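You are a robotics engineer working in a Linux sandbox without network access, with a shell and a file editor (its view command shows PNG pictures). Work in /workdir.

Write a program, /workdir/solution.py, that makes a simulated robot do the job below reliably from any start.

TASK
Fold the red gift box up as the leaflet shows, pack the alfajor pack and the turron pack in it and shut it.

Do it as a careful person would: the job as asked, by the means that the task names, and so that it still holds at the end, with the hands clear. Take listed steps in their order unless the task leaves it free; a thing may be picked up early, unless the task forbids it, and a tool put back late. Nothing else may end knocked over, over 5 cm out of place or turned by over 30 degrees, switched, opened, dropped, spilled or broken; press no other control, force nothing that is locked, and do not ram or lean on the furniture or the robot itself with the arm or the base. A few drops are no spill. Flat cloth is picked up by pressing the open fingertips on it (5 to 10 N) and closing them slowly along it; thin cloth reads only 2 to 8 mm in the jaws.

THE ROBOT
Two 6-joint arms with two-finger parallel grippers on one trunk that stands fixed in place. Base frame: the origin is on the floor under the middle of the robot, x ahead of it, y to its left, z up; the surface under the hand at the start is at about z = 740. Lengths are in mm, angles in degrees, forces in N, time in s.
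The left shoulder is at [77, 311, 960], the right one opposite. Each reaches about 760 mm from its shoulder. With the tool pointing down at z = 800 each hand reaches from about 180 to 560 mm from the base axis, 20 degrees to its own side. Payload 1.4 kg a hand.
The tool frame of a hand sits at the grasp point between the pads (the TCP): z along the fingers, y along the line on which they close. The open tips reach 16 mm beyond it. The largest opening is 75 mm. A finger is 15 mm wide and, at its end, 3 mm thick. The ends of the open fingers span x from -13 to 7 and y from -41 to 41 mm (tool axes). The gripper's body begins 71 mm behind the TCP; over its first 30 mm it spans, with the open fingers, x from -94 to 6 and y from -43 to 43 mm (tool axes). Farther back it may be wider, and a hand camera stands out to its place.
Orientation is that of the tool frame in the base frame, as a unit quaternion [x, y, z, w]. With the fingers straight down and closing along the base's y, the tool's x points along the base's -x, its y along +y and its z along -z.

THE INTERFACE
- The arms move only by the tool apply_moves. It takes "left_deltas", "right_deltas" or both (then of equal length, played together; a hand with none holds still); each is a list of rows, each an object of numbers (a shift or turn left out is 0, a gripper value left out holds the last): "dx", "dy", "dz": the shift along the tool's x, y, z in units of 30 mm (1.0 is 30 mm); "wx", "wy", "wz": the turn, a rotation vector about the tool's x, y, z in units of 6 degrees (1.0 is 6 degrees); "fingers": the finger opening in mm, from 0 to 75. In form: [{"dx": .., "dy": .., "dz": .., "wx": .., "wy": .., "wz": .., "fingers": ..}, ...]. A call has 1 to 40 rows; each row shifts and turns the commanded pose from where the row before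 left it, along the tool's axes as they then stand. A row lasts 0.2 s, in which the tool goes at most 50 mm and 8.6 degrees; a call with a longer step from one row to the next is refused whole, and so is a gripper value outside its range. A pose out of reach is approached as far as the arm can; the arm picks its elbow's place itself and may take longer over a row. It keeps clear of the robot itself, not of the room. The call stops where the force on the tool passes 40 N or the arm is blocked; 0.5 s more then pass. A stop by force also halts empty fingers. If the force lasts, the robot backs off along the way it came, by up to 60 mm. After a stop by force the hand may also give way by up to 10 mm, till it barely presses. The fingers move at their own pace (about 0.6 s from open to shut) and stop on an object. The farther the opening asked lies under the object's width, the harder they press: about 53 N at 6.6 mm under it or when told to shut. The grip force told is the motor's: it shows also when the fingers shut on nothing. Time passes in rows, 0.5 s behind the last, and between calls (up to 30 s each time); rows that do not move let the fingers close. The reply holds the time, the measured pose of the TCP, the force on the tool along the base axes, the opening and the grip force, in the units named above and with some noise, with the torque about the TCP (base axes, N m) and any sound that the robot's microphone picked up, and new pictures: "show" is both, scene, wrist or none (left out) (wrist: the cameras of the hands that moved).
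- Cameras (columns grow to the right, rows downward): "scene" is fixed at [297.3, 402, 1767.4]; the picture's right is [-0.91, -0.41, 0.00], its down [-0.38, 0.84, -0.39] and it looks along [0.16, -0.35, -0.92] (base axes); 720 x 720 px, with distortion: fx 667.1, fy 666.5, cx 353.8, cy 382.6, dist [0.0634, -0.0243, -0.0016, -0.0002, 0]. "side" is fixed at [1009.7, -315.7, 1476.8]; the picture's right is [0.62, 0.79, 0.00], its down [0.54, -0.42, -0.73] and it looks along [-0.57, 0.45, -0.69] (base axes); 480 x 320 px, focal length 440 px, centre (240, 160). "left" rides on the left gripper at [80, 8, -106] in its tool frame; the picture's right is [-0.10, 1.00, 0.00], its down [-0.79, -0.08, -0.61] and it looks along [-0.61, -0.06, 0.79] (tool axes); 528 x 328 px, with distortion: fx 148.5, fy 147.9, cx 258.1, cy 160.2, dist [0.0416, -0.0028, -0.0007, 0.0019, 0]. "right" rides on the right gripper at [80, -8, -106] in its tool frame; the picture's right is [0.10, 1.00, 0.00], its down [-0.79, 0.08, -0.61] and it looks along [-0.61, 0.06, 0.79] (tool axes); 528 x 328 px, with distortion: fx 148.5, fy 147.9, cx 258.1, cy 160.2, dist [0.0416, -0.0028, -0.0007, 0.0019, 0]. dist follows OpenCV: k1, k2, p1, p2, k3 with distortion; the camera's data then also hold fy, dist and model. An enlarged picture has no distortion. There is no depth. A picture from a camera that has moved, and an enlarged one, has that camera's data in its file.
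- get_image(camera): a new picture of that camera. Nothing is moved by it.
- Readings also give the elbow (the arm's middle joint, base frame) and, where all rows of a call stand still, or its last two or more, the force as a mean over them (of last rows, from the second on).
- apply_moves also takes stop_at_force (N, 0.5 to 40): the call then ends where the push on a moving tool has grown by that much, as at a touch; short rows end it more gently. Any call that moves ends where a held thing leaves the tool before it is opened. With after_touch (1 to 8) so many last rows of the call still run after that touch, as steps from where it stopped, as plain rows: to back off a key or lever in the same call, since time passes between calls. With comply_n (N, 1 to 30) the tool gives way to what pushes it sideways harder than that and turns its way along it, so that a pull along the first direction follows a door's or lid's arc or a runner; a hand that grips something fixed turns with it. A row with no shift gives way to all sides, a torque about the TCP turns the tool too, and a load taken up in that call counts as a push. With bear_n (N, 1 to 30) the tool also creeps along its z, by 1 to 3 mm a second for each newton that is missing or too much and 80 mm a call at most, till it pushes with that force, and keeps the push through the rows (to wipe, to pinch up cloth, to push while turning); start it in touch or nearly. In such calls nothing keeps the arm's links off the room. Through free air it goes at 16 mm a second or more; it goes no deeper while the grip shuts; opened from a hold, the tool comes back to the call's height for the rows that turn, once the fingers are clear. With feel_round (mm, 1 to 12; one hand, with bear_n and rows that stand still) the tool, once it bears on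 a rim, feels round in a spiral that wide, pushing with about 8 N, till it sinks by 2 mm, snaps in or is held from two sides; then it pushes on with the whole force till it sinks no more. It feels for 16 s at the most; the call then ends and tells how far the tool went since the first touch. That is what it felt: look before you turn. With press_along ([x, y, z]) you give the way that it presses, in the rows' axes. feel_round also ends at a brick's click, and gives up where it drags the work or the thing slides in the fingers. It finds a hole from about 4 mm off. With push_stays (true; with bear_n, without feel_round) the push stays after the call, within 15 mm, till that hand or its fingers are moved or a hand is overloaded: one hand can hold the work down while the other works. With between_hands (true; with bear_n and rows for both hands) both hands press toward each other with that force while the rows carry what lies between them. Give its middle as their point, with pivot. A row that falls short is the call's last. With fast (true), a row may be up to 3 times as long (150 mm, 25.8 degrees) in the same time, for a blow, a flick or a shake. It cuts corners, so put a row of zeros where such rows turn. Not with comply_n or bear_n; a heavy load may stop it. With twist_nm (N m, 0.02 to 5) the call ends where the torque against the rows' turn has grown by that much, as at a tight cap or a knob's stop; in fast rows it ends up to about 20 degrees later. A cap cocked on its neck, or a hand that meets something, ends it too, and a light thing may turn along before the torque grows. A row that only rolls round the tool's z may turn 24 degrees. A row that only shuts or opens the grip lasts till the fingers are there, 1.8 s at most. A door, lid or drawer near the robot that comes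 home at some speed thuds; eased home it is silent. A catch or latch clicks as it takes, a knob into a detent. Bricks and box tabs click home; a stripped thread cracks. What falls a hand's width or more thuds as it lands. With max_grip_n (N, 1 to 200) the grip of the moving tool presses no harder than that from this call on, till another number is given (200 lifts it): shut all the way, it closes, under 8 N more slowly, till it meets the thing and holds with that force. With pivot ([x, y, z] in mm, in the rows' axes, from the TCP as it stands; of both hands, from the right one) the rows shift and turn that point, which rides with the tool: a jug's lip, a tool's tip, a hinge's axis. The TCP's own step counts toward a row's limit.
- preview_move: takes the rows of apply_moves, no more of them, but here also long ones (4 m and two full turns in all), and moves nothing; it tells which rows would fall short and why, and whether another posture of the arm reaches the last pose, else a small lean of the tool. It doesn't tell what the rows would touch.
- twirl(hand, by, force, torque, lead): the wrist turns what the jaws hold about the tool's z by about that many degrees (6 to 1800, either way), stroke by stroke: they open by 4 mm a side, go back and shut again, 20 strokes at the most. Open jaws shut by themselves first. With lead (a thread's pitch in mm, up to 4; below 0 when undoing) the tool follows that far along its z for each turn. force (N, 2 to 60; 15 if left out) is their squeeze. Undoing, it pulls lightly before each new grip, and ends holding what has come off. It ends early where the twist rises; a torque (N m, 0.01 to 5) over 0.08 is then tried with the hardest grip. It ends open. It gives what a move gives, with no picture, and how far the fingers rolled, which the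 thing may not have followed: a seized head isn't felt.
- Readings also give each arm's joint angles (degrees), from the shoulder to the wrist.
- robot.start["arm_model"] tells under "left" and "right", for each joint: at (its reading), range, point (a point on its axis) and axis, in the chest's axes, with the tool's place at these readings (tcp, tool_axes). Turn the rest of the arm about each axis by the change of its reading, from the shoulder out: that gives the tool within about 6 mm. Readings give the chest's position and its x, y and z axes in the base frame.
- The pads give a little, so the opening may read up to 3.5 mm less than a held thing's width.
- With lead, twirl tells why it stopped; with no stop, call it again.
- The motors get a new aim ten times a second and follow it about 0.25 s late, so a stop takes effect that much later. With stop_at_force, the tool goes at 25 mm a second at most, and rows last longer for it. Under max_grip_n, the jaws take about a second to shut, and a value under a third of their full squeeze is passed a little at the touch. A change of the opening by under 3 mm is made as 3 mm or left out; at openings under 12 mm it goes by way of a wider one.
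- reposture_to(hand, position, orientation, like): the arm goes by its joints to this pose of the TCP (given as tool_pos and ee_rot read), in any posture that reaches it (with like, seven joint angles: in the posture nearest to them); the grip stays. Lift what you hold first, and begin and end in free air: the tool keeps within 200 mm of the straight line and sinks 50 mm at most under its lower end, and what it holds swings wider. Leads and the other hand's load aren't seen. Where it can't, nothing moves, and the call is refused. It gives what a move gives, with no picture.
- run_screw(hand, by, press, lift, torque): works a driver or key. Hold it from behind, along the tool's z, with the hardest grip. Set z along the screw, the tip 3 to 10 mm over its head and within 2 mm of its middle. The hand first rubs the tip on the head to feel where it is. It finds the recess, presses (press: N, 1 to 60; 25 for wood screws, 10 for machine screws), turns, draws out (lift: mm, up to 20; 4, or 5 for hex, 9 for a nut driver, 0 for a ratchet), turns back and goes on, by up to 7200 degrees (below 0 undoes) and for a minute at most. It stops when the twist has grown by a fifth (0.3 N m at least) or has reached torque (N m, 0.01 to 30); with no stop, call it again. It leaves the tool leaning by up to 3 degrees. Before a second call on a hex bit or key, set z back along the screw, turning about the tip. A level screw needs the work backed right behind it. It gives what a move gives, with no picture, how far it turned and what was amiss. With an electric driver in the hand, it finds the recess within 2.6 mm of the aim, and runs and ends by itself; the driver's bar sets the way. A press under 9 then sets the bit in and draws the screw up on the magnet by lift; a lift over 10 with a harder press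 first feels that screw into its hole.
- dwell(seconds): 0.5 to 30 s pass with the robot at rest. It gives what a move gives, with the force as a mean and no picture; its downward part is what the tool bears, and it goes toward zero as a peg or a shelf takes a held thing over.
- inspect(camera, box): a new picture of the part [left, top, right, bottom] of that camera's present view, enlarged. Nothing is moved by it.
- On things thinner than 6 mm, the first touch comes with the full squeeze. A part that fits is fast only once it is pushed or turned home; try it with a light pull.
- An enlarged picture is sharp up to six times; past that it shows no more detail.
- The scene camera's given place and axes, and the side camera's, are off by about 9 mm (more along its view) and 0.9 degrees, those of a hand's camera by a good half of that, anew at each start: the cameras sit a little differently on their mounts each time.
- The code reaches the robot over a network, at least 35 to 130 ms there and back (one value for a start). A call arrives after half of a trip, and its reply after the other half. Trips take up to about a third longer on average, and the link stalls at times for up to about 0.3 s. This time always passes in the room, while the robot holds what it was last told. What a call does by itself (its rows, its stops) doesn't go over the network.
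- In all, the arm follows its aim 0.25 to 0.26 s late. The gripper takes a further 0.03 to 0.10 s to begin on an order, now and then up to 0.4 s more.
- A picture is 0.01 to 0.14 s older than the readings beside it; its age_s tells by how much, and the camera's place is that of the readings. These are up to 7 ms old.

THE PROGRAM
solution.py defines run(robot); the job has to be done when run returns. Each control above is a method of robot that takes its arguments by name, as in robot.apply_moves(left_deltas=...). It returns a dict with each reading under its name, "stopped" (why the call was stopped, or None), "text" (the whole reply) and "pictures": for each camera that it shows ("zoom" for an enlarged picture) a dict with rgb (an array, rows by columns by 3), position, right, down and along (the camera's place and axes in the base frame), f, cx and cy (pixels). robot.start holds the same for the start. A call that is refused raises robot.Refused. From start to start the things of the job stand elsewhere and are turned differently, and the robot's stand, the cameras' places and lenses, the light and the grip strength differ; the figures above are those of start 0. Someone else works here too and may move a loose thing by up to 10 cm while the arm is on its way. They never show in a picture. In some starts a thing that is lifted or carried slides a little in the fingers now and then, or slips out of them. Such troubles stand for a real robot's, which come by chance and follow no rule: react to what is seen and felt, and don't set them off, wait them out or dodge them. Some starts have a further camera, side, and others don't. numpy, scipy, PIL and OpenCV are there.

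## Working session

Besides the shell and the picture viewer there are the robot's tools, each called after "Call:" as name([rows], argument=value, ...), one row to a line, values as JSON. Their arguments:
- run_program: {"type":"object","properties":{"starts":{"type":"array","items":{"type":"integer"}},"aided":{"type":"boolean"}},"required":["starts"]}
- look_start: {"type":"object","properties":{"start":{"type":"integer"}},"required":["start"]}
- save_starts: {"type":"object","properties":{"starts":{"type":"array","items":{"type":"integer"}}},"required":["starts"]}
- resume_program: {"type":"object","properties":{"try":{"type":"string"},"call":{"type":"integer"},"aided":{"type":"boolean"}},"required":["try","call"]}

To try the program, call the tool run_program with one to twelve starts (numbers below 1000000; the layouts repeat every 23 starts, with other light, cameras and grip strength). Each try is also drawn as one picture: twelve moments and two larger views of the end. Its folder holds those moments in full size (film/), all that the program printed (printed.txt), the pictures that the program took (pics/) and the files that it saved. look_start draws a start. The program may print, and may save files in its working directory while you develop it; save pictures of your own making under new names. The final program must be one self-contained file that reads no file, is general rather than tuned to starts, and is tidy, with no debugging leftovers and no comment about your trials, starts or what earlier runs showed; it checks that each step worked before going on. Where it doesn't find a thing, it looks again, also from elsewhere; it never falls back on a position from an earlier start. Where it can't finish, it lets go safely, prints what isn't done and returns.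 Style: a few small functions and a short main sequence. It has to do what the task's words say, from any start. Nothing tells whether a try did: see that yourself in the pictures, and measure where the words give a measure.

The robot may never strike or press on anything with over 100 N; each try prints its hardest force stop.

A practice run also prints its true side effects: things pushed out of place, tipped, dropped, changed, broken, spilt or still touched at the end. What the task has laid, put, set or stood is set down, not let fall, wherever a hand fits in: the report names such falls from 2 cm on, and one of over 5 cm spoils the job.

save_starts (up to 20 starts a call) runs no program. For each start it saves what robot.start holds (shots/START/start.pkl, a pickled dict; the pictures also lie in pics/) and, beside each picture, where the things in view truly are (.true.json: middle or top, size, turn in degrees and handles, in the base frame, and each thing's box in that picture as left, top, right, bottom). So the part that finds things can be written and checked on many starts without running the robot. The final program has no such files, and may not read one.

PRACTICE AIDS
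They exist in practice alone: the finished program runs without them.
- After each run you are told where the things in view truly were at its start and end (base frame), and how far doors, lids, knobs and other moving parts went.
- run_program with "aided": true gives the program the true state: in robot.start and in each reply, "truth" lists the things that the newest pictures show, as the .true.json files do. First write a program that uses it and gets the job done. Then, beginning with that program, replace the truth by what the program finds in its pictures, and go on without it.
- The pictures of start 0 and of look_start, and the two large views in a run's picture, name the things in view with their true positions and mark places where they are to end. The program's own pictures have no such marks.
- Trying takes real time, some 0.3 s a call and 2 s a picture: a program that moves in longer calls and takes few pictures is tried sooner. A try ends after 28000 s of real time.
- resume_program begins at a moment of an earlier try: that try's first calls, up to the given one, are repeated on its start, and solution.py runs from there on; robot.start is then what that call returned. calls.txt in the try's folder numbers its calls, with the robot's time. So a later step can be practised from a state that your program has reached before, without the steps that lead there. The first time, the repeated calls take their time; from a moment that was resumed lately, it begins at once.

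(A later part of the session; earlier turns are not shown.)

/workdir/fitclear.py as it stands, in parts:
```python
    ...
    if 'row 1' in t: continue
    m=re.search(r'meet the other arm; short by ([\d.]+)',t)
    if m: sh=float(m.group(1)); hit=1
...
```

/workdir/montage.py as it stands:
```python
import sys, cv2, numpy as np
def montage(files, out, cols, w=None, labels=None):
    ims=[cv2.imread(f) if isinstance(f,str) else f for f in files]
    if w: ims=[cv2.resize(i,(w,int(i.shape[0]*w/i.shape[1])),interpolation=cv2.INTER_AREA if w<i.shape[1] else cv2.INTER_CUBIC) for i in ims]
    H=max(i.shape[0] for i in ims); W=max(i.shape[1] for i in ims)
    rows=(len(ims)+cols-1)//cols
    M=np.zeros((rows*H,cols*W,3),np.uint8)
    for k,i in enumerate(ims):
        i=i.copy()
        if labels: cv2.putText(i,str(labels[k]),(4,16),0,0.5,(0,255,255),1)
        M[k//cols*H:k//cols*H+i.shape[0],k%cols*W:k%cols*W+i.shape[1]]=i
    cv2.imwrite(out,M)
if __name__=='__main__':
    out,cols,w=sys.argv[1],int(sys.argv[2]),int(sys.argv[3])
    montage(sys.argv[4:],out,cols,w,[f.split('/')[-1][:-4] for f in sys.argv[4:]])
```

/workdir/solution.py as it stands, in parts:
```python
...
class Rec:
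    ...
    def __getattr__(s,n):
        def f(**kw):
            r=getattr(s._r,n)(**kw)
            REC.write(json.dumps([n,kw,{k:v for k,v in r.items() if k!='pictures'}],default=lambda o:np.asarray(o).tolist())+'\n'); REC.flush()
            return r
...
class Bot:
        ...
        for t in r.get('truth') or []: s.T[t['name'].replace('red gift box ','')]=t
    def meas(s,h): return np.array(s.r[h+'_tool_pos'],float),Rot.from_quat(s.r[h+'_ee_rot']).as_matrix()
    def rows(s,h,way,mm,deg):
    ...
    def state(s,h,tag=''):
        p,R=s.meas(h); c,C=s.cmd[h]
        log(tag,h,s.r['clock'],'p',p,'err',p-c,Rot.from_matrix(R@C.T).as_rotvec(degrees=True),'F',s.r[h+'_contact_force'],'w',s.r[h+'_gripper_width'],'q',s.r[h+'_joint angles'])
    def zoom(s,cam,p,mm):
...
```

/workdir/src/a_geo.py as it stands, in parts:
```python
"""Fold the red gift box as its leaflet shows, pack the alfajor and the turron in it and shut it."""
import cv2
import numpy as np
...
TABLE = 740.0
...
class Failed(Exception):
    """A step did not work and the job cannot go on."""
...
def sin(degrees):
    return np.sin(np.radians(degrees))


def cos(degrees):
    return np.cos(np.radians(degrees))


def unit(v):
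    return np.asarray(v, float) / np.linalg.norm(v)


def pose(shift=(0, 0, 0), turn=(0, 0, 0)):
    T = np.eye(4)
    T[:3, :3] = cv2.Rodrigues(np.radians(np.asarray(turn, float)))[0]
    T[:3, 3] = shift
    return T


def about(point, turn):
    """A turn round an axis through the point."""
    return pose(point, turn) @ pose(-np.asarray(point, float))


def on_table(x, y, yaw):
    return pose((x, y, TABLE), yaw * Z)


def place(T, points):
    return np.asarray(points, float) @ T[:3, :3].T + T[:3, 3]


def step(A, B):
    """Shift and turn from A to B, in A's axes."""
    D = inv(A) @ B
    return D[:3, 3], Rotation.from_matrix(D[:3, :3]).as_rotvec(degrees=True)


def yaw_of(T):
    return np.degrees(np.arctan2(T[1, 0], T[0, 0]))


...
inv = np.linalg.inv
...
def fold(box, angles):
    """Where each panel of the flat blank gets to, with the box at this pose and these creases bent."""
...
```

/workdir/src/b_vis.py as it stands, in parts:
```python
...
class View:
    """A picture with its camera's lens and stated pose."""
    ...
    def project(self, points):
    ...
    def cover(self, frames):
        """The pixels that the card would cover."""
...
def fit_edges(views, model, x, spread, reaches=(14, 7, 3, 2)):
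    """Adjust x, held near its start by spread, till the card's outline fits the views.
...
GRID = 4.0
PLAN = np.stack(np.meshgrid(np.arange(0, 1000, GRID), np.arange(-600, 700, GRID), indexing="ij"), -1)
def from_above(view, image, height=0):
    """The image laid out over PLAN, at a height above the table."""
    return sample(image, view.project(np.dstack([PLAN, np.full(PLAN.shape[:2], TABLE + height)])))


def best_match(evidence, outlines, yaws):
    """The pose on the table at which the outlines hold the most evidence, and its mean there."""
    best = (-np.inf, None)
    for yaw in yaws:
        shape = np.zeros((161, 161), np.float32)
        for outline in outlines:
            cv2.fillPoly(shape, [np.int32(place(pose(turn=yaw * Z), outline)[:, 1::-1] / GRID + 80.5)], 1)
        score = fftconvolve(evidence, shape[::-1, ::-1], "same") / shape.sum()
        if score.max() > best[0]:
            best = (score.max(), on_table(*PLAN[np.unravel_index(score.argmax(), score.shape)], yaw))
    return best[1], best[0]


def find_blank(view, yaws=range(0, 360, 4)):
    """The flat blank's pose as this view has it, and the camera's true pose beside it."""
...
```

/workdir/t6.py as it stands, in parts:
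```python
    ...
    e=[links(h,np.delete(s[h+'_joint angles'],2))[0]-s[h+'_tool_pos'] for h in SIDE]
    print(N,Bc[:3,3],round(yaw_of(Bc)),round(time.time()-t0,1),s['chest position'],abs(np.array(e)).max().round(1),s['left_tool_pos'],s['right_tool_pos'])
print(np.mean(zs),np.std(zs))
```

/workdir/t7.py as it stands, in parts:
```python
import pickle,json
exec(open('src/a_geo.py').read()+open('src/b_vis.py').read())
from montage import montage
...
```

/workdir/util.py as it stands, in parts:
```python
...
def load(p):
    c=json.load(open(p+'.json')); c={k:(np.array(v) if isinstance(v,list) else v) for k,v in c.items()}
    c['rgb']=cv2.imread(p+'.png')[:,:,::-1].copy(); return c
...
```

View /workdir/v/a.png

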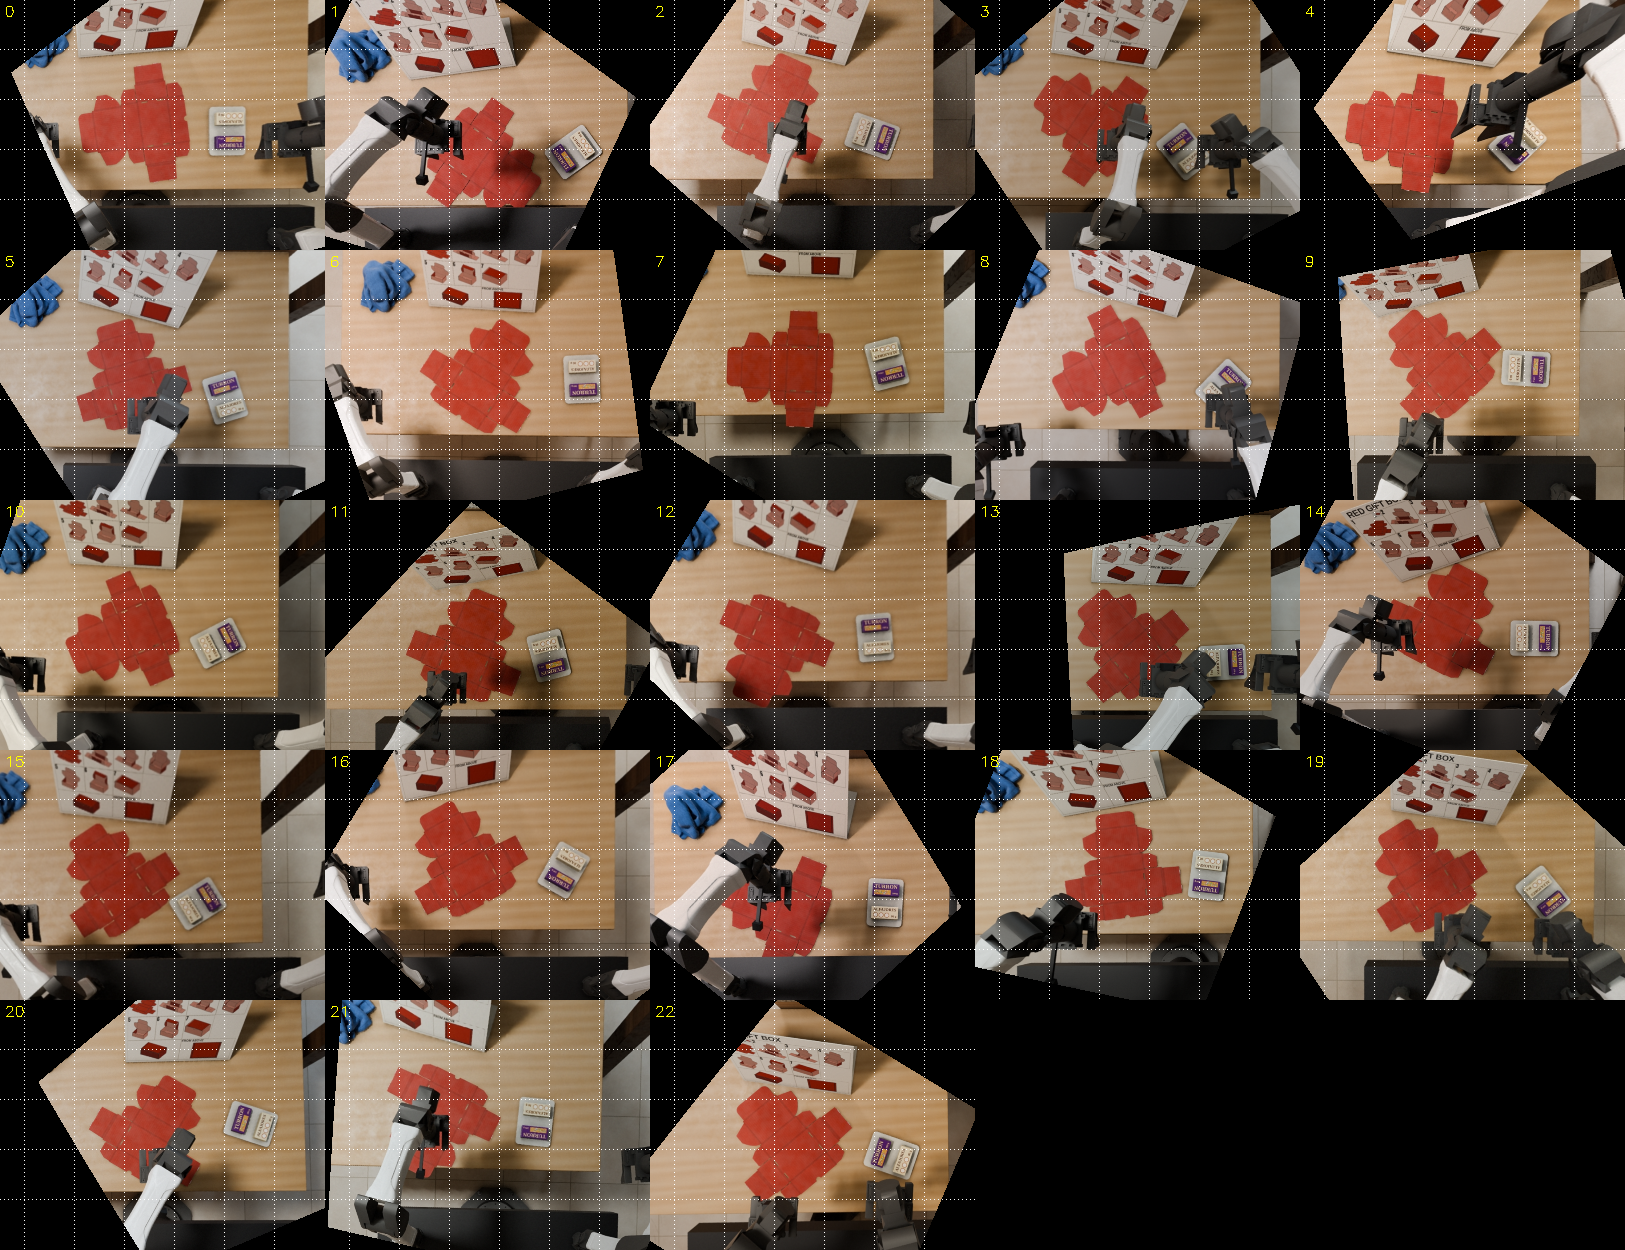

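```bash
cd /workdir
cat > src/c_arm.py <<'E'


# ---------------------------------------------------------------- the arms

LINKS = np.array([(20, 0, 0), (0, 0, 264), (-60, 0, 245), (0, 0, 74), (0, 0, 0), (44, 0, 166.3)])
AXES = np.array([Z, Y, Y, Y, X, Z])
LIMITS = np.array([(-148, -88, 30, -88, -88, -118), (148, 118, 175, 88, 88, 118)])
SPRINGS = np.array([225, 260, 225, 15, 15, 15]) * 1000.0  # N mm per radian
ERROR_SIZES = np.repeat([3, 3, 20, 2, 6, 1], 3)  # of the joints' zeros, the shoulder's pose and the camera's mount
SLOW, STEADY, FAST = 6, 25, 100  # mm a row


class Goal(NamedTuple):
    """A true pose of the tool, the fingers' opening, and the force that the tool is to put on what it touches there."""
    pose: np.ndarray
    fingers: float = None
    force: np.ndarray = np.zeros(3)


def tool(tip, along, bulge, finger=0):
    """The tool with its tip at a point; finger is the y of that point on the tool, bulge the way its body stands out."""
    z = unit(along)
    y = unit(np.cross(bulge, z))
    T = pose(tip)
    T[:3, :3] = np.c_[np.cross(y, z), y, z]
    return T @ pose((-1, -finger, -16))


def tip_height(T, opening):
    corners = [(x, y * (opening / 2 + 2.5), 16) for x in (-5, 7) for y in (-1, 1)]
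    return place(T, corners)[:, 2].min() - TABLE


def resting(T, opening, height):
    """The pose shifted so that the lowest corner of the fingertips is this high above the table."""
    return pose((height - tip_height(T, opening)) * Z) @ T


def raised(T, by):
    return pose(by * Z) @ T


class Arm:
    """An arm's kinematics, with the errors by which its true poses differ from the ones it reads."""

    def __init__(self, name, side):
        self.name, self.side = name, side
        self.shoulder = np.array([60, 300 * side, 960])
        self.errors = np.zeros(18)
        self.drops = []
        self.command = self.read = self.force = self.opening = None

    def take(self, reading):
        self.read = pose(reading[self.name + "_tool_pos"])
        self.read[:3, :3] = Rotation.from_quat(reading[self.name + "_ee_rot"]).as_matrix()
        self.force = np.array(reading[self.name + "_contact_force"])
        self.opening = reading[self.name + "_gripper_width"]

    def chain(self, joints):
        """The frames of the six joints and of the tool."""
        frames = [pose(self.shoulder)]
        for angle, axis, link in zip(joints, AXES, LINKS):
            frames.append(frames[-1] @ pose(turn=angle * axis) @ pose(link))
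        return frames

    def joints(self, T):
        """The joint angles that give this pose; not numbers if it is out of reach."""
        wrist = place(T, -LINKS[5]) - self.shoulder
        bearing = np.degrees(np.arctan2(wrist[1], wrist[0]))
        pitch, roll, spin = Rotation.from_matrix((pose(turn=-bearing * Z) @ T)[:3, :3]).as_euler("YXZ", degrees=True)
        pitch = (pitch + 30) % 360 - 30
        out, up = np.hypot(*wrist[:2]) - 20 - 74 * sin(pitch), wrist[2] - 74 * cos(pitch)
        upper, fore = np.linalg.norm(LINKS[1:3], axis=1)
        bend = (out ** 2 + up ** 2 - upper ** 2 - fore ** 2) / (2 * upper * fore)
        bend = np.arccos(bend) if abs(bend) < 1 else np.nan
        lift = np.degrees(np.arctan2(out, up) - np.arctan2(fore * np.sin(bend), upper + fore * np.cos(bend)))
        elbow = np.degrees(bend + np.arctan2(60, 245))
        return np.array([bearing, lift, elbow, pitch - lift - elbow, roll, spin])

    def base(self):
        drop = np.median(self.drops) if self.drops else 0
        return pose(self.errors[6:9] - drop * Z) @ about(self.shoulder, self.errors[9:12])

    def true(self, read=None):
        joints = self.joints(self.read if read is None else read)
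        return self.base() @ self.chain(joints + self.errors[:6])[-1]

    def aim(self, goal):
        """The joint angles to ask for; the soft joints need a lead to give a force."""
        joints = self.joints(inv(self.base()) @ goal.pose)
        if np.isnan(joints).any():
            return joints
        *frames, end = self.chain(joints)
        levers = [np.cross(F[:3, :3] @ axis, place(end, 16 * Z) - F[:3, 3]) for F, axis in zip(frames, AXES)]
        return joints - self.errors[:6] + np.degrees(np.array(levers) @ goal.force / SPRINGS)

    def room(self, goal):
        """The degrees that the joints have left at this goal."""
        joints = self.aim(goal)
        return np.nan_to_num(np.minimum(joints - LIMITS[0], LIMITS[1] - joints).min(), nan=-90)

    def rows(self, goal, count):
        """Rows that take the command to the goal, by the joints."""
        if self.room(goal) < 0:
            raise Failed(f"the {self.name} hand cannot reach {goal.pose[:3, 3].round()}")
        poses = [self.chain(q)[-1] for q in np.linspace(self.joints(self.command), self.aim(goal), count + 1)]
        steps = [step(A, B) for A, B in zip(poses, poses[1:])]
        fingers = {} if goal.fingers is None else {"fingers": float(goal.fingers)}
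        return [dict(zip(("dx", "dy", "dz", "wx", "wy", "wz"), np.r_[shift / 30, turn / 6].tolist()), **fingers)
                for shift, turn in steps], poses[-1]

    def row_count(self, goal, pace):
        rows, _ = self.rows(goal, 4)
        sizes = np.linalg.norm(np.array([list(row.values())[:6] for row in rows]).reshape(-1, 2, 3), axis=2) * (30, 6)
        return max(1, int(np.ceil(4 * (sizes / (pace, np.interp(pace, (SLOW, STEADY, FAST), (4, 7, 20)))).max() - 0.01)))

    def parked(self):
        return Goal(tool((230, 480 * self.side, 965), -Z, (cos(50), self.side * sin(50), 0)))


class Rig:
    """Both arms and the cameras."""

    def __init__(self, robot):
        self.robot = robot
        self.arms = self.left, self.right = Arm("left", 1), Arm("right", -1)
        self.scene_pose = None
        self.take(robot.start, rebase=True)

    def take(self, reading, rebase=False):
        for arm in self.arms:
            arm.take(reading)
            if rebase:
                arm.command = arm.read

    def move(self, paths, pace=STEADY, **options):
        """Take the arms through their goals, in step with each other. Returns what the robot said."""
        rows = {arm: [] for arm in paths}
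        for goals in zip_longest(*paths.values()):
            legs = [(arm, goal) for arm, goal in zip(paths, goals) if goal]
            count = max(arm.row_count(goal, pace) for arm, goal in legs)
            for arm, goal in legs:
                more, arm.command = arm.rows(goal, count)
                rows[arm] += more
        total = max(map(len, rows.values()))
        said = ""
        for first in range(0, total, 40):
            deltas = {arm.name + "_deltas": (rows[arm] + [{"dx": 0}] * total)[first:min(first + 40, total)] for arm in paths}
            reply = self.robot.apply_moves(**deltas, fast=pace > STEADY, **options)
            said += reply["text"]
            short = reply["stopped"] or "short by" in reply["text"]
            self.take(reply, rebase=short)
            dev.moved(self, paths, reply)  #D
            if short:
                raise Failed("a move was cut short: " + (reply["stopped"] or "a pose was out of reach"))
        return said

    def wait(self, seconds):
        self.take(self.robot.dwell(seconds=seconds))

    def picture(self, camera):
        """A view with the pose that the robot states for it."""
        reply = self.robot.get_image(camera=camera)
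        self.take(reply)
        dev.saw(reply)  #D
        return View(reply["pictures"][camera])

    def scene_view(self):
        view = self.picture("scene")
        view.pose = self.scene_pose
        return view

    def hand_view(self, arm):
        view = self.picture(arm.name)
        view.pose = camera_pose(arm, arm.read, view.pose)
        return view


def camera_pose(arm, read, stated):
    return arm.true(read) @ inv(read) @ stated @ pose(arm.errors[12:15], arm.errors[15:])
E
sed -i 's/^import cv2$/from itertools import zip_longest\nfrom typing import NamedTuple\n\nimport cv2/' src/a_geo.py && head -12 src/a_geo.py
cat > dev.py <<'E'
# dev-only helper, pasted in front of the program by build.py
import json as _json, pickle as _pickle, time as _time, numpy as _np
_np.set_printoptions(precision=1,suppress=True,linewidth=220)
class Dev:
    def __init__(s):
        s.f=open('log.txt','w'); s.calls=0; s.truth={}; s.clock=0; s.n=0
    def log(s,*a): print(f'[{s.calls} {s.clock:.0f}s]',*a,file=s.f,flush=True)
    def wrap(s,robot):
        class W:
            start=robot.start; Refused=robot.Refused
            def __getattr__(w,n):
                def f(**kw):
                    r=getattr(robot,n)(**kw); s.calls+=1; s.clock=r.get('clock',s.clock)
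                    for t in r.get('truth') or []: s.truth[t['name'].replace('red gift box ','')]=dict(t,call=s.calls)
                    for l in r['text'].split('\n'):
                        if any(k in l for k in('short','stopped','sound','click','heard','thud')): s.log('!!',l[:230])
                    return r
                return f
        return W()
    def moved(s,rig,paths,reply):
        for arm in paths:
            T=arm.true(); g=paths[arm][-1].pose
            s.log('   ',arm.name[0].upper(),'tip',place(T,(1,0,16)),'off',place(T,(1,0,16))-place(g,(1,0,16)),'F',arm.force,'w',arm.opening)
    def saw(s,reply):
        T={k:t for k,t in s.truth.items() if t['call']==s.calls}
        if T:
            b=T.get('red gift box')
            s.log('    truth',(b['centre'],b['yaw'],b['tilt']) if b else '',{k:t['now'] for k,t in T.items() if abs(t.get('now',0))>0.9})
    def snap(s,rig,*cams):
        for c in cams: s.saw(rig.robot.get_image(camera=c))
    def zoom(s,rig,point,mm=160,cam='scene'):
        if cam not in rig.robot.start['pictures'] and cam not in s.cams: return
        v=s.cams[cam]; u,w=v.project(point); h=v.focal[0]*mm/_np.linalg.norm(point-v.pose[:3,3]); H,W=v.red.shape
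        s.saw(rig.robot.inspect(camera=cam,box=[int(max(0,u-h)),int(max(0,w-h)),int(min(W,u+h)),int(min(H,w+h))]))
    def save(s,name,job):
        rig=job.rig
        st=dict(calls=s.calls,name=name,scene=rig.scene_pose,arms=[{k:v for k,v in vars(a).items()} for a in rig.arms],job={k:v for k,v in vars(job).items() if k!='rig'},
                cams={k:{a:b for a,b in vars(v).items() if a not in('rgb','red','warm')}|{'shape':v.red.shape} for k,v in s.cams.items()})
        _pickle.dump(st,open(f'state_{name}.pkl','wb')); s.log('=== state before',name,'call',s.calls)
    def begin(s,job,steps):
        rig=job.rig; r=rig.robot.start
        s.cams={k:View(p) for k,p in (r.get('pictures') or {}).items() if k in('scene','side')}
        first=0
        if r['clock']>1:
            key=_np.r_[r['left_tool_pos'],r['right_tool_pos']]
            st=min((_pickle.loads(b) for b in STATES),key=lambda t:_np.linalg.norm(_np.r_[t['arms'][0]['read'][:3,3],t['arms'][1]['read'][:3,3]]-key))
            rig.scene_pose=st['scene']; s.calls=st['calls']
            for a,d in zip(rig.arms,st['arms']): vars(a).update(d)
            vars(job).update(st['job']); first=[n for n,_ in steps].index(st['name'])
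            for k,d in st['cams'].items():
                v=View.__new__(View); vars(v).update(d); v.red=_np.zeros(d['shape']); s.cams[k]=v
        last=[n for n,_ in steps].index(LAST)+1 if LAST else len(steps)
        return steps[first:last]
dev=Dev()
E
cat > build.py <<'E'
"""build.py [final] [last=<step name>] [state.pkl ...]"""
import sys,glob
args=sys.argv[1:]
src=''.join(open(f).read() for f in sorted(glob.glob('src/*.py')))
if 'final' in args:
    out=''.join(l for l in src.splitlines(True) if not l.rstrip().endswith('#D'))
else:
    last=next((a[5:] for a in args if a.startswith('last=')),None)
    states=[open(a,'rb').read() for a in args if a.endswith('.pkl')]
    out=f'LAST={last!r}\nSTATES={states!r}\n'+open('dev.py').read()+src
open('solution.py','w').write(out); compile(out,'solution.py','exec'); print(len(out.splitlines()),'lines')
E
cat > load.py <<'E'
import glob,pickle,json,time
_src=''.join(open(f).read() for f in sorted(glob.glob('/workdir/src/*.py')))
class _Dev:
    def log(s,*a): print(*a)
    def __getattr__(s,n): return lambda *a,**k: None
dev=_Dev()
exec(_src)
np.set_printoptions(precision=1,suppress=True,linewidth=220)
from montage import montage
def loadpic(p):
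    c=json.load(open(p+'.json')); c['rgb']=cv2.imread(p+'.png')[:,:,::-1].copy(); return c
E
cat > t8.py <<'E'
exec(open('load.py').read())
for S in (0,13,18):
    o,B,start,out=pickle.load(open(f'runs/019_start{S}/cal.pkl','rb'))
    v=View(start['pictures']['scene']); box,seen=find_blank(v); frames=fold(box,{})
    for arm in (Arm('left',1),Arm('right',-1)):
        if arm.name=='right':
            v=View(out[-1][3]); v.pose=seen
        shots=[]
        for h,kind,r,p in out:
            if h==arm.name and kind=='pic' and len(shots)<7:
                arm.take(r); w=View(p); shots.append((w,arm.read,w.pose))
                assert np.allclose(arm.chain(arm.joints(arm.read))[-1],arm.read,atol=.05)
        def model(e):
            arm.errors=e
            for w,read,stated in shots: w.pose=camera_pose(arm,read,stated)
            return frames
        t=time.time(); e,n=fit_edges([s[0] for s in shots],model,np.zeros(18),ERROR_SIZES,(28,20,12,6,3,2)); print(S,arm.name,e,n,round(time.time()-t,1))
E
python3 t8.py
```

```text
"""Fold the red gift box as its leaflet shows, pack the alfajor and the turron in it and shut it."""
from itertools import zip_longest
from typing import NamedTuple

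import cv2
import numpy as np
from scipy.ndimage import map_coordinates
from scipy.optimize import least_squares
from scipy.signal import fftconvolve
from scipy.spatial.transform import Rotation

TABLE = 740.0
0 left [-1.2  0.3 -1.7  2.3 -1.5 -2.3 20.4  5.6  2.8  0.7 -0.7 -0.5  1.8 -2.3  2.6  0.2 -0.5 -0.8] [68, 119, 183, 216, 200, 226, 237] 4.6
0 right [-0.  -0.3  1.2 -0.3 -1.3 -2.9 21.8 -1.9  0.4 -1.2 -1.1 -0.  -7.2  3.4 -7.  -0.4  0.4  0.6] [212, 158, 201, 137, 227, 214, 183] 3.9
13 left [ 0.5 -0.3  0.9  2.3  0.5  1.1 -5.8  3.5 -4.9  0.8 -0.7  0.2  2.3  5.2 -0.7 -0.4 -0.7 -0.5] [194, 158, 227, 127, 181, 160, 205] 4.3
13 right [  1.4   1.    0.4  -2.8   1.7   2.9 -13.6   2.1   4.1  -0.1  -0.5   0.6  -0.1   3.2  -2.8  -0.6   0.1   0.4] [183, 216, 207, 188, 200, 173, 241] 3.9
18 left [-0.8  1.2  0.6  1.1 -1.1  3.   9.1  0.7  6.6  0.1 -0.6 -0.4  1.6  0.4 -7.1  0.  -0.1  0.4] [205, 194, 219, 211, 154, 215, 232] 3.6
18 right [ -0.5   3.8  -6.7   9.8   1.2  -0.6  -3.8  -0.3 -24.7   0.9  -2.2  -0.2   2.    2.1  -6.1  -0.8   0.1  -0.1] [178, 141, 180, 16, 179, 190, 132] 5.3
```

```bash
cd /workdir && python3 - <<'E'
s=open('src/b_vis.py').read()
a=s.index('def best_match'); 
s=s[:a]+'''def best_match(evidence, outlines_at, yaws):
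    """The pose on the table at which some outlines hold the most evidence; outlines_at(yaw) gives them about the origin."""
    best = (-np.inf, None)
    for yaw in yaws:
        shape = np.zeros((201, 201), np.float32)
        for outline in outlines_at(yaw):
            cv2.fillPoly(shape, [np.int32(outline[:, 1::-1] / GRID + 100.5)], 1)
        score = fftconvolve(evidence, shape[::-1, ::-1], "same")
        if score.max() > best[0]:
            best = (score.max(), on_table(*PLAN[np.unravel_index(score.argmax(), score.shape)], yaw))
    return best[1]


def match_box(view, near, angles, yaws):
    """Roughly where the box stands, from the red that a view shows; near is a first guess, for the perspective."""
    def outlines_at(yaw):
        frames, eye = fold(on_table(*near[:2, 3], yaw), angles), view.pose[:3, 3]
        rays = [place(frames[name], outline) - eye for name, outline in OUTLINES.items()]
        return [eye + ray * (TABLE - eye[2]) / ray[:, 2:] - near[:3, 3] for ray in rays]

    red = np.nan_to_num(from_above(view, view.red))
    return best_match(np.where(red > 0.28, 1.0, np.where(red > 0.03, -1.0, 0.0)), outlines_at, yaws)


def find_blank(view):
    """The flat blank's pose as this view has it, and the camera's true pose beside it."""
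    box = match_box(view, on_table(0, 0, 0), {}, range(0, 360, 4))
    frames, stated = fold(box, {}), view.pose

    def model(x):
        view.pose = stated @ pose(x[:3], x[3:])
        return frames

    _, (points,) = fit_edges([view], model, np.zeros(6), np.array([30, 30, 30, 6, 6, 6]))
    seen, view.pose = view.pose, stated
    return (box, seen) if points > 80 else (None, None)


def free_room(view, box):
    """The bare table round the flat blank: its near edge (x), its far end (x) and its right end (y)."""
    card = from_above(view, view.cover(fold(box, {}))) > 0
    beside = cv2.dilate(np.uint8(card), np.ones((15, 15))).astype(bool) & ~card
    red, warm = from_above(view, view.red), from_above(view, view.warm)
    other = (abs(red - np.nanmedian(red[beside])) > 0.07) | (abs(warm - np.nanmedian(warm[beside])) > 0.09)
    other = cv2.morphologyEx(np.uint8(other & ~card), cv2.MORPH_OPEN, np.ones((3, 3)))
    xs, ys = PLAN[:, 0, 0], PLAN[0, :, 1]
    x, y, _ = place(box, (0, 50, 0))
    near = max(xs[(xs < x) & (other[:, abs(ys - y + 100) < 300].mean(1) > 0.35)], default=x - 200)
    far = min(xs[(xs > x + 150) & (other[:, abs(ys - y - 50) < 200].mean(1) > 0.08)], default=x + 250)
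    right = max(ys[(ys < y - 150) & (other[(xs > near + 30) & (xs < far - 50)].sum(0) > 5)], default=y - 250)
    return near, far, right
'''
open('src/b_vis.py','w').write(s)
E
cat > t9.py <<'E'
exec(open('load.py').read())
ims=[]
for N in list(range(23))+[41,64]:
    s=pickle.load(open(f'shots/{N}/start.pkl','rb')); v=View(s['pictures']['scene']); box,v.pose=find_blank(v)
    r=free_room(v,box); print(N,np.array(r),r[1]-r[0],end=' | ')
    im=np.nan_to_num(np.dstack([from_above(v,v.rgb[...,c]) for c in(2,1,0)])).astype(np.uint8)
    im[int(r[0]//4)]=im[int(r[1]//4)]=im[:,int(r[2]+600)//4]=(0,255,0)
    ims.append(im[::-1,::-1].copy())
montage(ims,'v/a.png',5,260,list(range(25)))
E
python3 t9.py
```

```text
0 [ 168.  768. -132.] 600.0 | 1 [ 188.  512. -116.] 324.0 | 2 [372. 812. -20.] 440.0 | 3 [416. 748.  36.] 332.0 | 4 [408. 760.  44.] 352.0 | 5 [308. 716.   0.] 408.0 | 6 [ 260.  764. -260.] 504.0 | 7 [ 280.  892. -124.] 612.0 | 8 [ 272.  776. -192.] 504.0 | 9 [ 396.  748. -112.] 352.0 | 10 [216. 736. -68.] 520.0 | 11 [ 360.  648. -116.] 288.0 | 12 [164. 768.  60.] 604.0 | 13 [ 296.  664. -108.] 368.0 | 14 [168. 680. -52.] 512.0 | 15 [208. 712.  16.] 504.0 | 16 [ 280.  792. -160.] 512.0 | 17 [296. 508. -20.] 212.0 | 18 [ 272.  748. -156.] 476.0 | 19 [ 336.  724. -144.] 388.0 | 20 [304. 756. -56.] 452.0 | 21 [428. 824. -72.] 396.0 | 22 [ 300.  632. -148.] 332.0 | 41 [ 340.  744. -164.] 404.0 | 64 [ 412.  720. -144.] 308.0 | 
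```

View /workdir/v/a.png

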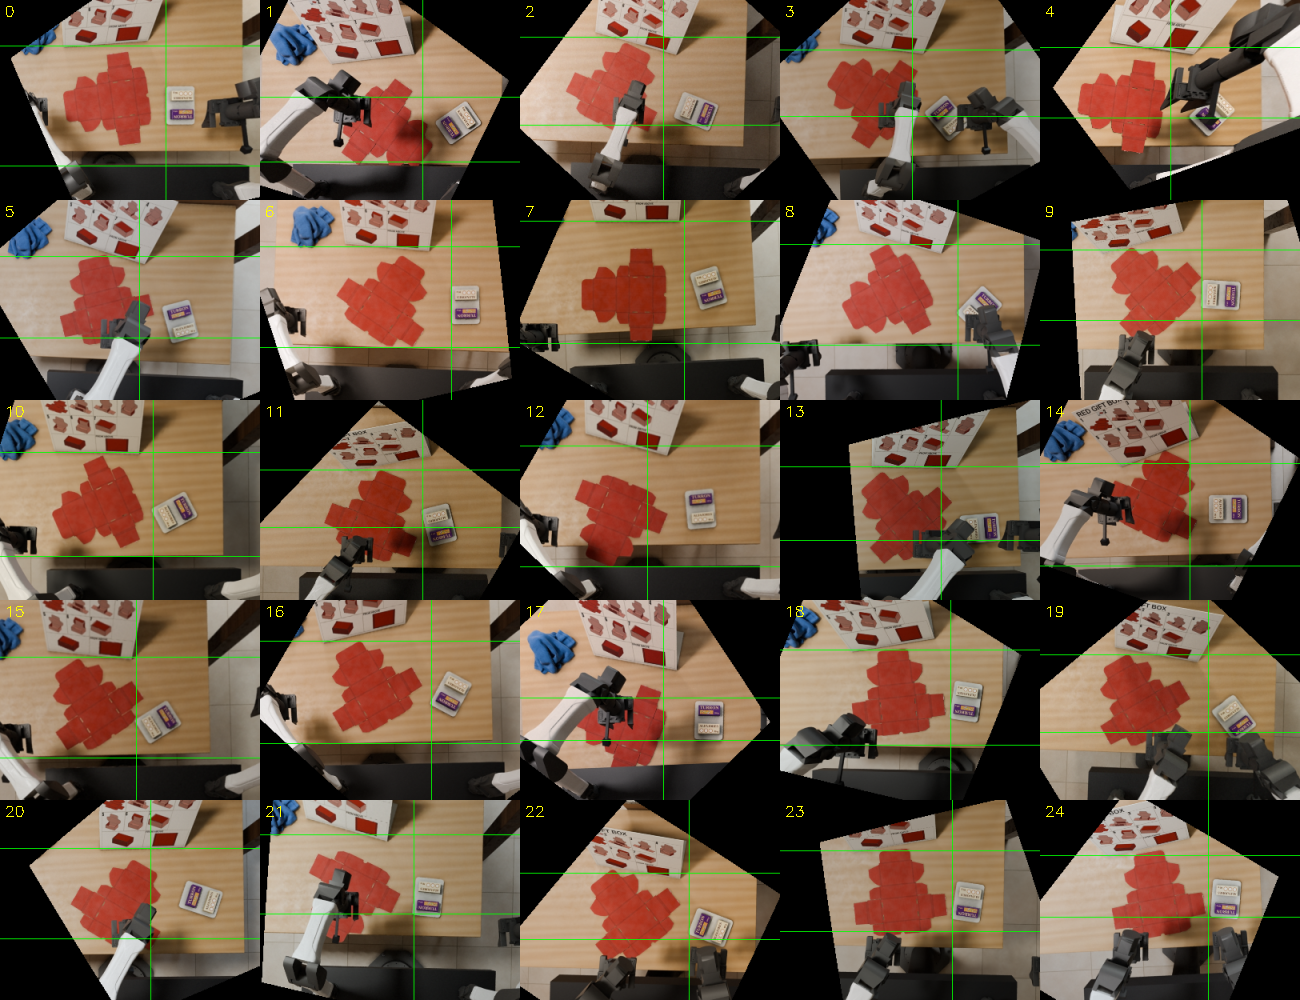

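```bash
cd /workdir
cat > src/d_job.py <<'E'


# ---------------------------------------------------------------- keeping track of the box

class Job:
    """The robot, and what is known of the box and of the room round it."""

    def __init__(self, robot):
        self.rig = Rig(robot)
        self.box = None
        self.angles = {}
        self.near = self.far = self.right = None


def fit_box(views, box, angles, free, spread, reaches):
    """The box's pose and the angles of its free creases that fit the views, and how many edge points agree."""
    def state(x):
        return box @ pose((x[0], x[1], 0), x[2] * Z), {**angles, **dict(zip(free, x[3:]))}

    start = [0, 0, 0] + [angles.get(name, 0) for name in free]
    x, points = fit_edges(views, lambda x: fold(*state(x)), start, np.array([spread, spread, spread / 3] + [15] * len(free)), reaches)
    return *state(x), sum(points)


def locate(job, arms=(), free=()):
    """Look where the box is and how far some creases are bent; returns how far it lay from where it was thought to be."""
    before, view = job.box, job.rig.scene_view()
    guesses = (before, match_box(view, before, job.angles, yaw_of(before) + np.arange(-60, 61, 4)))
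    fits = [fit_box([view], box, job.angles, free, 10, (10, 5, 2)) for box in guesses]
    job.box, job.angles, points = max(fits, key=lambda fit: fit[2])
    dev.log("  scene fit", job.box[:2, 3], round(yaw_of(job.box), 1), [f[2] for f in fits], {k: round(job.angles[k]) for k in free})  #D
    if arms:
        views = [job.rig.hand_view(arm) for arm in arms]
        job.box, job.angles, more = fit_box(views, job.box, job.angles, free, 2, (5, 3, 2))
        points += more
        dev.log("  hand fit", job.box[:2, 3], round(yaw_of(job.box), 1), more, {k: round(job.angles[k]) for k in free})  #D
    if points < 30:
        raise Failed("the box is not to be seen")
    return np.linalg.norm(place(before, OUTLINES["floor"]) - place(job.box, OUTLINES["floor"]), axis=1).max()


def park(job, *arms):
    paths = {arm: [Goal(raised(arm.true(), max(0, 110 - tip_height(arm.true(), 0)))), arm.parked()] for arm in arms}
    job.rig.move(paths, FAST)


def within_reach(arm, paths):
    """The first of these paths for which the joints have room, else the one with the most."""
    return max(paths, key=lambda path: min(6, *map(arm.room, path)))


def survey(job):
    """Find the blank and the bare table round it."""
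    rig = job.rig
    park(job, *rig.arms)
    view = rig.picture("scene")
    job.box, rig.scene_pose = find_blank(view)
    if job.box is None:
        raise Failed("the flat box is not to be seen")
    view.pose = rig.scene_pose
    job.near, job.far, job.right = free_room(view, job.box)
    dev.log("box", job.box[:2, 3], round(yaw_of(job.box)), "room", job.near, job.far, job.right)  #D


def viewpoint(arm, target, forward, sideways, spin):
    """A pose from which the hand's camera sees the target; the leans and the spin count from the way out of the shoulder."""
    out = unit((target - arm.shoulder) * (1, 1, 0))
    T = pose(turn=arm.side * sideways * out + forward * np.cross(out, Z)) @ pose(turn=arm.side * spin * Z) @ tool((0, 0, 0), -Z, out)
    sight = T[:3, :3] @ (-0.6, 0, 0.8)
    T[:3, 3] = target + 120 * Z - 130 * sight * (1, 1, 0)
    return within_reach(arm, [[Goal(pose(-back * out) @ T, 75)] for back in range(0, 400, 20)])[0]


def calibrate(job, arm):
    """Work out an arm's errors from its camera's views of the flat blank."""
    rig, shots = job.rig, []
    for lean in ((0, 0, 0), (0, -38, -10), (20, -30, -70), (30, 0, -40), (25, 15, 30), (0, 25, 85), (-5, -15, 50)):
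        goal = viewpoint(arm, place(job.box, (0, 50, 0)), *lean)
        rig.move({arm: [goal, goal]}, FAST)
        view = rig.picture(arm.name)
        shots.append((view, arm.read, view.pose))
    park(job, arm)
    if locate(job) > 2:
        return False
    frames = fold(job.box, {})

    def model(errors):
        arm.errors = errors
        for view, read, stated in shots:
            view.pose = camera_pose(arm, read, stated)
        return frames

    arm.errors, points = fit_edges([shot[0] for shot in shots], model, np.zeros(18), ERROR_SIZES, (28, 20, 12, 6, 3, 2))
    dev.log("calibrated", arm.name, arm.errors, points)  #D
    return min(points) > 50


def learn_arms(job):
    for arm in job.rig.arms:
        if not any(calibrate(job, arm) for _ in range(3)):
            raise Failed(f"the {arm.name} hand's camera does not agree with the arm")


# ---------------------------------------------------------------- sliding the flat blank

HUB = np.array([0, 52, 0])  # the blank lies within 252 mm of this point
SPOTS = [(s * x, y, 0) for s in (-1, 1) for x, y in ((196, 0), (126, 0), (116, -90), (116, 90), (108, 190), (45, 267), (55, -92), (45, 180))]


def pressing(arm, point, force):
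    """The shut fingertips on the card at this point, leaning as the reach asks."""
    out = (point - arm.shoulder) * (1, 1, 0)
    lean = np.interp(np.linalg.norm(out), (400, 640), (0, 45))
    return Goal(resting(tool(point, sin(lean) * unit(out) - cos(lean) * Z, out), 0, CARD), 0, force)


def note_height(arm):
    """The fingertips bear on flat card: note by how much the arm's model has them too high."""
    known = np.median(arm.drops) if arm.drops else 0
    arm.drops.append(known + tip_height(arm.true(), 0) + 0.19 * arm.force[2] - CARD)
    dev.log("  drops", arm.name, np.array(arm.drops))  #D


def slide_course(job, target):
    """Poses for the blank: to where it has room to turn, round, and on to the target."""
    start, turn = job.box, wrap(yaw_of(target) - yaw_of(job.box))
    hub = place(target, HUB)
    if abs(turn) > 25:
        hub[:2] = min(hub[0], job.far - 258), max(hub[1], job.right + 258)
    stops = [np.r_[place(start, HUB)[:2], 0], np.r_[hub[:2], 0], np.r_[hub[:2], turn], np.r_[place(target, HUB)[:2], turn]]
    course = [x for a, b in zip(stops, stops[1:]) for x in np.linspace(a, b, 1 + round(abs((b - a) / (20, 20, 6)).max()))[1:]]
    return [start] + [on_table(x, y, yaw_of(start) + yaw) @ pose(-HUB) for x, y, yaw in course]


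def best_stroke(job, course):
    """The two spots by which the hands can take the blank farthest along its course, as their tracks."""
    tracks = [np.array([place(box, spot) for box in course]) for spot in SPOTS]

    def can_press(arm, track):
        reach = np.linalg.norm((track - arm.shoulder)[:, :2], axis=1)
        return (reach > 200) & (reach < 640) & (track[:, 0] > max(job.near + 20, 230))

    def merit(pair):
        left, right = pair
        apart = np.linalg.norm(left[0] - right[0])
        good = can_press(job.rig.left, left) & can_press(job.rig.right, right) & (left[:, 1] - right[:, 1] > 110)
        return int(np.cumprod(good).sum()) * (apart > 290), apart

    pair = max(((left, right) for left in tracks for right in tracks), key=merit)
    return [track[:merit(pair)[0]] for track in pair]


def slide_blank(job, target):
    """Slide the flat blank to the target under the fingertips of both hands."""
    rig = job.rig
    for _ in range(8):
        locate(job)
        course = slide_course(job, target)
        shift, turn = step(job.box, target)
        if np.linalg.norm(shift) < 22 and abs(turn[2]) < 7:
            return
        tracks = dict(zip(rig.arms, best_stroke(job, course)))
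        count = len(tracks[rig.left])
        dev.log("stroke", count, "of", len(course), [place(inv(job.box), t[:1]) for t in tracks.values()])  #D
        if count < 2:
            break
        rig.move({arm: [Goal(raised(pressing(arm, track[0], 0).pose, height), 0) for height in (90, 25)] for arm, track in tracks.items()}, FAST)
        if locate(job) < 12:
            rig.move({arm: [pressing(arm, track[0], -8 * Z)] for arm, track in tracks.items()}, 12)
            for arm in rig.arms:
                note_height(arm)
            rig.move({arm: [pressing(arm, b, 4 * unit(b - a) - 8 * Z) for a, b in zip(track, track[1:])] for arm, track in tracks.items()})
            job.box = course[count - 1]
        rig.move({arm: [Goal(raised(arm.true(), height)) for height in (10, 90)] for arm in rig.arms})
    raise Failed("the flat box could not be slid into reach")


def lay_out(job):
    """Lay the blank with its lid to the left, where each hand gets at one of the long walls."""
    slide_blank(job, on_table(min(max(400, job.near + 150), job.far - 245), max(110, job.right + 175), 10))
E
cat > src/z_main.py <<'E'


def run(robot):
    robot = dev.wrap(robot)  #D
    job = Job(robot)
    steps = [("finding the box", survey),
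             ("calibrating the arms", learn_arms),
             ("laying out the box", lay_out)]
    steps = dev.begin(job, [(f.__name__, f) for _, f in steps])  #D
    for done, (name, action) in enumerate(steps):
        dev.save(name, job)  #D
        try:
            action(job)
        except (Failed, robot.Refused) as trouble:
            dev.log("FAILED", name, trouble)  #D
            print(f"Stopped while {name}: {trouble}. Not done: {', '.join(name for name, _ in steps[done:])}.")
            return
    dev.save("end", job)  #D
E
cat > t10.py <<'E'
exec(open('load.py').read())
class R: start=pickle.load(open('shots/0/start.pkl','rb'))
job=Job(R); rig=job.rig
for arm in rig.arms:
    print(arm.room(arm.parked()))
    for r in (200,300,400,450,500,550,600,640): print(r,arm.aim(pressing(arm,arm.shoulder*(1,1,0)+(r,0,740),0*Z)),end=' ')
    print()
XE=[245,175,290,210,260,215,260,325,285,258,220,165,200,170,235,228,285,170,265,240,240,320,205]
FAR=[768,690,812,748,760,716,764,880,776,748,736,648,768,664,680,712,792,650,748,724,756,824,650]
RI=[-132,-190,-70,10,-60,-120,-240,-124,-192,-112,-68,-116,-130,-215,-150,16,-160,-160,-156,-144,-190,-72,-170]
for N in range(23):
    b=json.load(open(f'shots/{N}/pics/000_scene.true.json'))['things'][0]; job.box=on_table(*b['centre'][:2],b['yaw'])
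    job.near,job.far,job.right=XE[N],FAR[N],RI[N]
    back=[]
    for arm in rig.arms:
        for lean in ((0, 0, 0), (0, -38, -10), (20, -30, -70), (30, 0, -40), (25, 15, 30), (0, 25, 85), (-5, -15, 50)):
            t=place(job.box,(0,50,0)); g=viewpoint(arm,t,*lean); cam=g.pose@pose((80,0,-106)); d=inv(cam)@np.r_[t,1]
            back.append((np.linalg.norm(d[:3]),np.degrees(np.arccos(unit(d[:3])@(-.61,0,.79))),arm.room(g),place(g.pose,-LINKS[5])[0],g.pose[0,3]))
    back=np.array(back)
    target=on_table(min(max(400, job.near + 150), job.far - 245), max(110, job.right + 175), 10); out=[]
    for k in range(8):
        c=slide_course(job,target)
        if len(c)<2: break
        l,r=best_stroke(job,c); out.append((len(l),len(c)))
        if len(l)<2: break
        job.box=c[len(l)-1]
    print(N,'dist,ang max',back.max(0)[:2],'room,wx min',back.min(0)[2:4],target[:2,3],out)
E
python3 t10.py
```

```text
12.196716215443189
200 [  0.   19.  141.3  19.7   0.    0. ] 300 [  0.   34.  115.1  30.9   0.    0. ] 400 [ 0.  51.4 82.2 46.4  0.   0. ] 450 [ 0.  52.4 79.  39.2  0.   0. ] 500 [ 0.  54.3 75.9 31.1  0.   0. ] 550 [ 0.  57.2 72.4 22.3  0.   0. ] 600 [ 0.  61.5 67.8 13.2  0.   0. ] 640 [ 0.  66.3 62.3  6.4  0.   0. ] 
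12.196716215443189
200 [  0.   19.  141.3  19.7   0.    0. ] 300 [  0.   34.  115.1  30.9   0.    0. ] 400 [ 0.  51.4 82.2 46.4  0.   0. ] 450 [ 0.  52.4 79.  39.2  0.   0. ] 500 [ 0.  54.3 75.9 31.1  0.   0. ] 550 [ 0.  57.2 72.4 22.3  0.   0. ] 600 [ 0.  61.5 67.8 13.2  0.   0. ] 640 [ 0.  66.3 62.3  6.4  0.   0. ] 
0 dist,ang max [384.9  29.5] room,wx min [  7.1 255.7] [400. 110.] [(5, 5)]
1 dist,ang max [302.7  16.1] room,wx min [  7.7 187.3] [400. 110.] [(18, 27), (10, 10)]
2 dist,ang max [466.1  41.1] room,wx min [  6.2 234.1] [440. 110.] [(22, 27), (6, 6)]
3 dist,ang max [466.1  41.1] room,wx min [  6.6 228.5] [400. 185.] [(16, 16)]
4 dist,ang max [466.1  39.1] room,wx min [  6.5 211.3] [410. 115.] [(9, 9)]
5 dist,ang max [416.4  34.6] room,wx min [  6.8 240.8] [400. 110.] [(20, 20)]
6 dist,ang max [369.8  24. ] room,wx min [  6.6 295.9] [410. 110.] [(13, 27), (15, 15)]
7 dist,ang max [416.4  32.1] room,wx min [  6.1 268.2] [475. 110.] [(5, 5)]
8 dist,ang max [416.4  34.6] room,wx min [  6.6 270. ] [435. 110.] [(8, 8)]
9 dist,ang max [400.5  32.1] room,wx min [  6.4 267.3] [408. 110.] [(16, 16)]
10 dist,ang max [416.4  34.6] room,wx min [  7.2 227.2] [400. 110.] [(7, 7)]
11 dist,ang max [355.1  21.2] room,wx min [  8.2 223.2] [400. 110.] [(23, 23)]
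12 dist,ang max [400.5  29.5] room,wx min [  7.2 202.4] [400. 110.] [(13, 13)]
13 dist,ang max [327.5  18.4] room,wx min [  7.1 264. ] [400. 110.] [(16, 16)]
14 dist,ang max [384.9  29.5] room,wx min [  6.4 273.7] [400. 110.] [(27, 27)]
15 dist,ang max [432.7  34.6] room,wx min [  7.  218.2] [400. 191.] [(17, 17)]
16 dist,ang max [416.4  34.6] room,wx min [  6.5 280.5] [435. 110.] [(18, 18)]
17 dist,ang max [369.8  24. ] room,wx min [  6.7 175.5] [400. 110.] [(7, 7)]
18 dist,ang max [400.5  29.5] room,wx min [  6.4 286.6] [415. 110.] [(21, 22), (2, 2)]
19 dist,ang max [432.7  34.6] room,wx min [  6. 224.] [400. 110.] [(16, 16)]
20 dist,ang max [384.9  26.8] room,wx min [  6.8 287.4] [400. 110.] [(15, 28), (14, 14)]
21 dist,ang max [483.2  43. ] room,wx min [  7.  232.8] [470. 110.] [(14, 14)]
22 dist,ang max [355.1  21.2] room,wx min [  6.9 255.3] [400. 110.] [(13, 13)]
```

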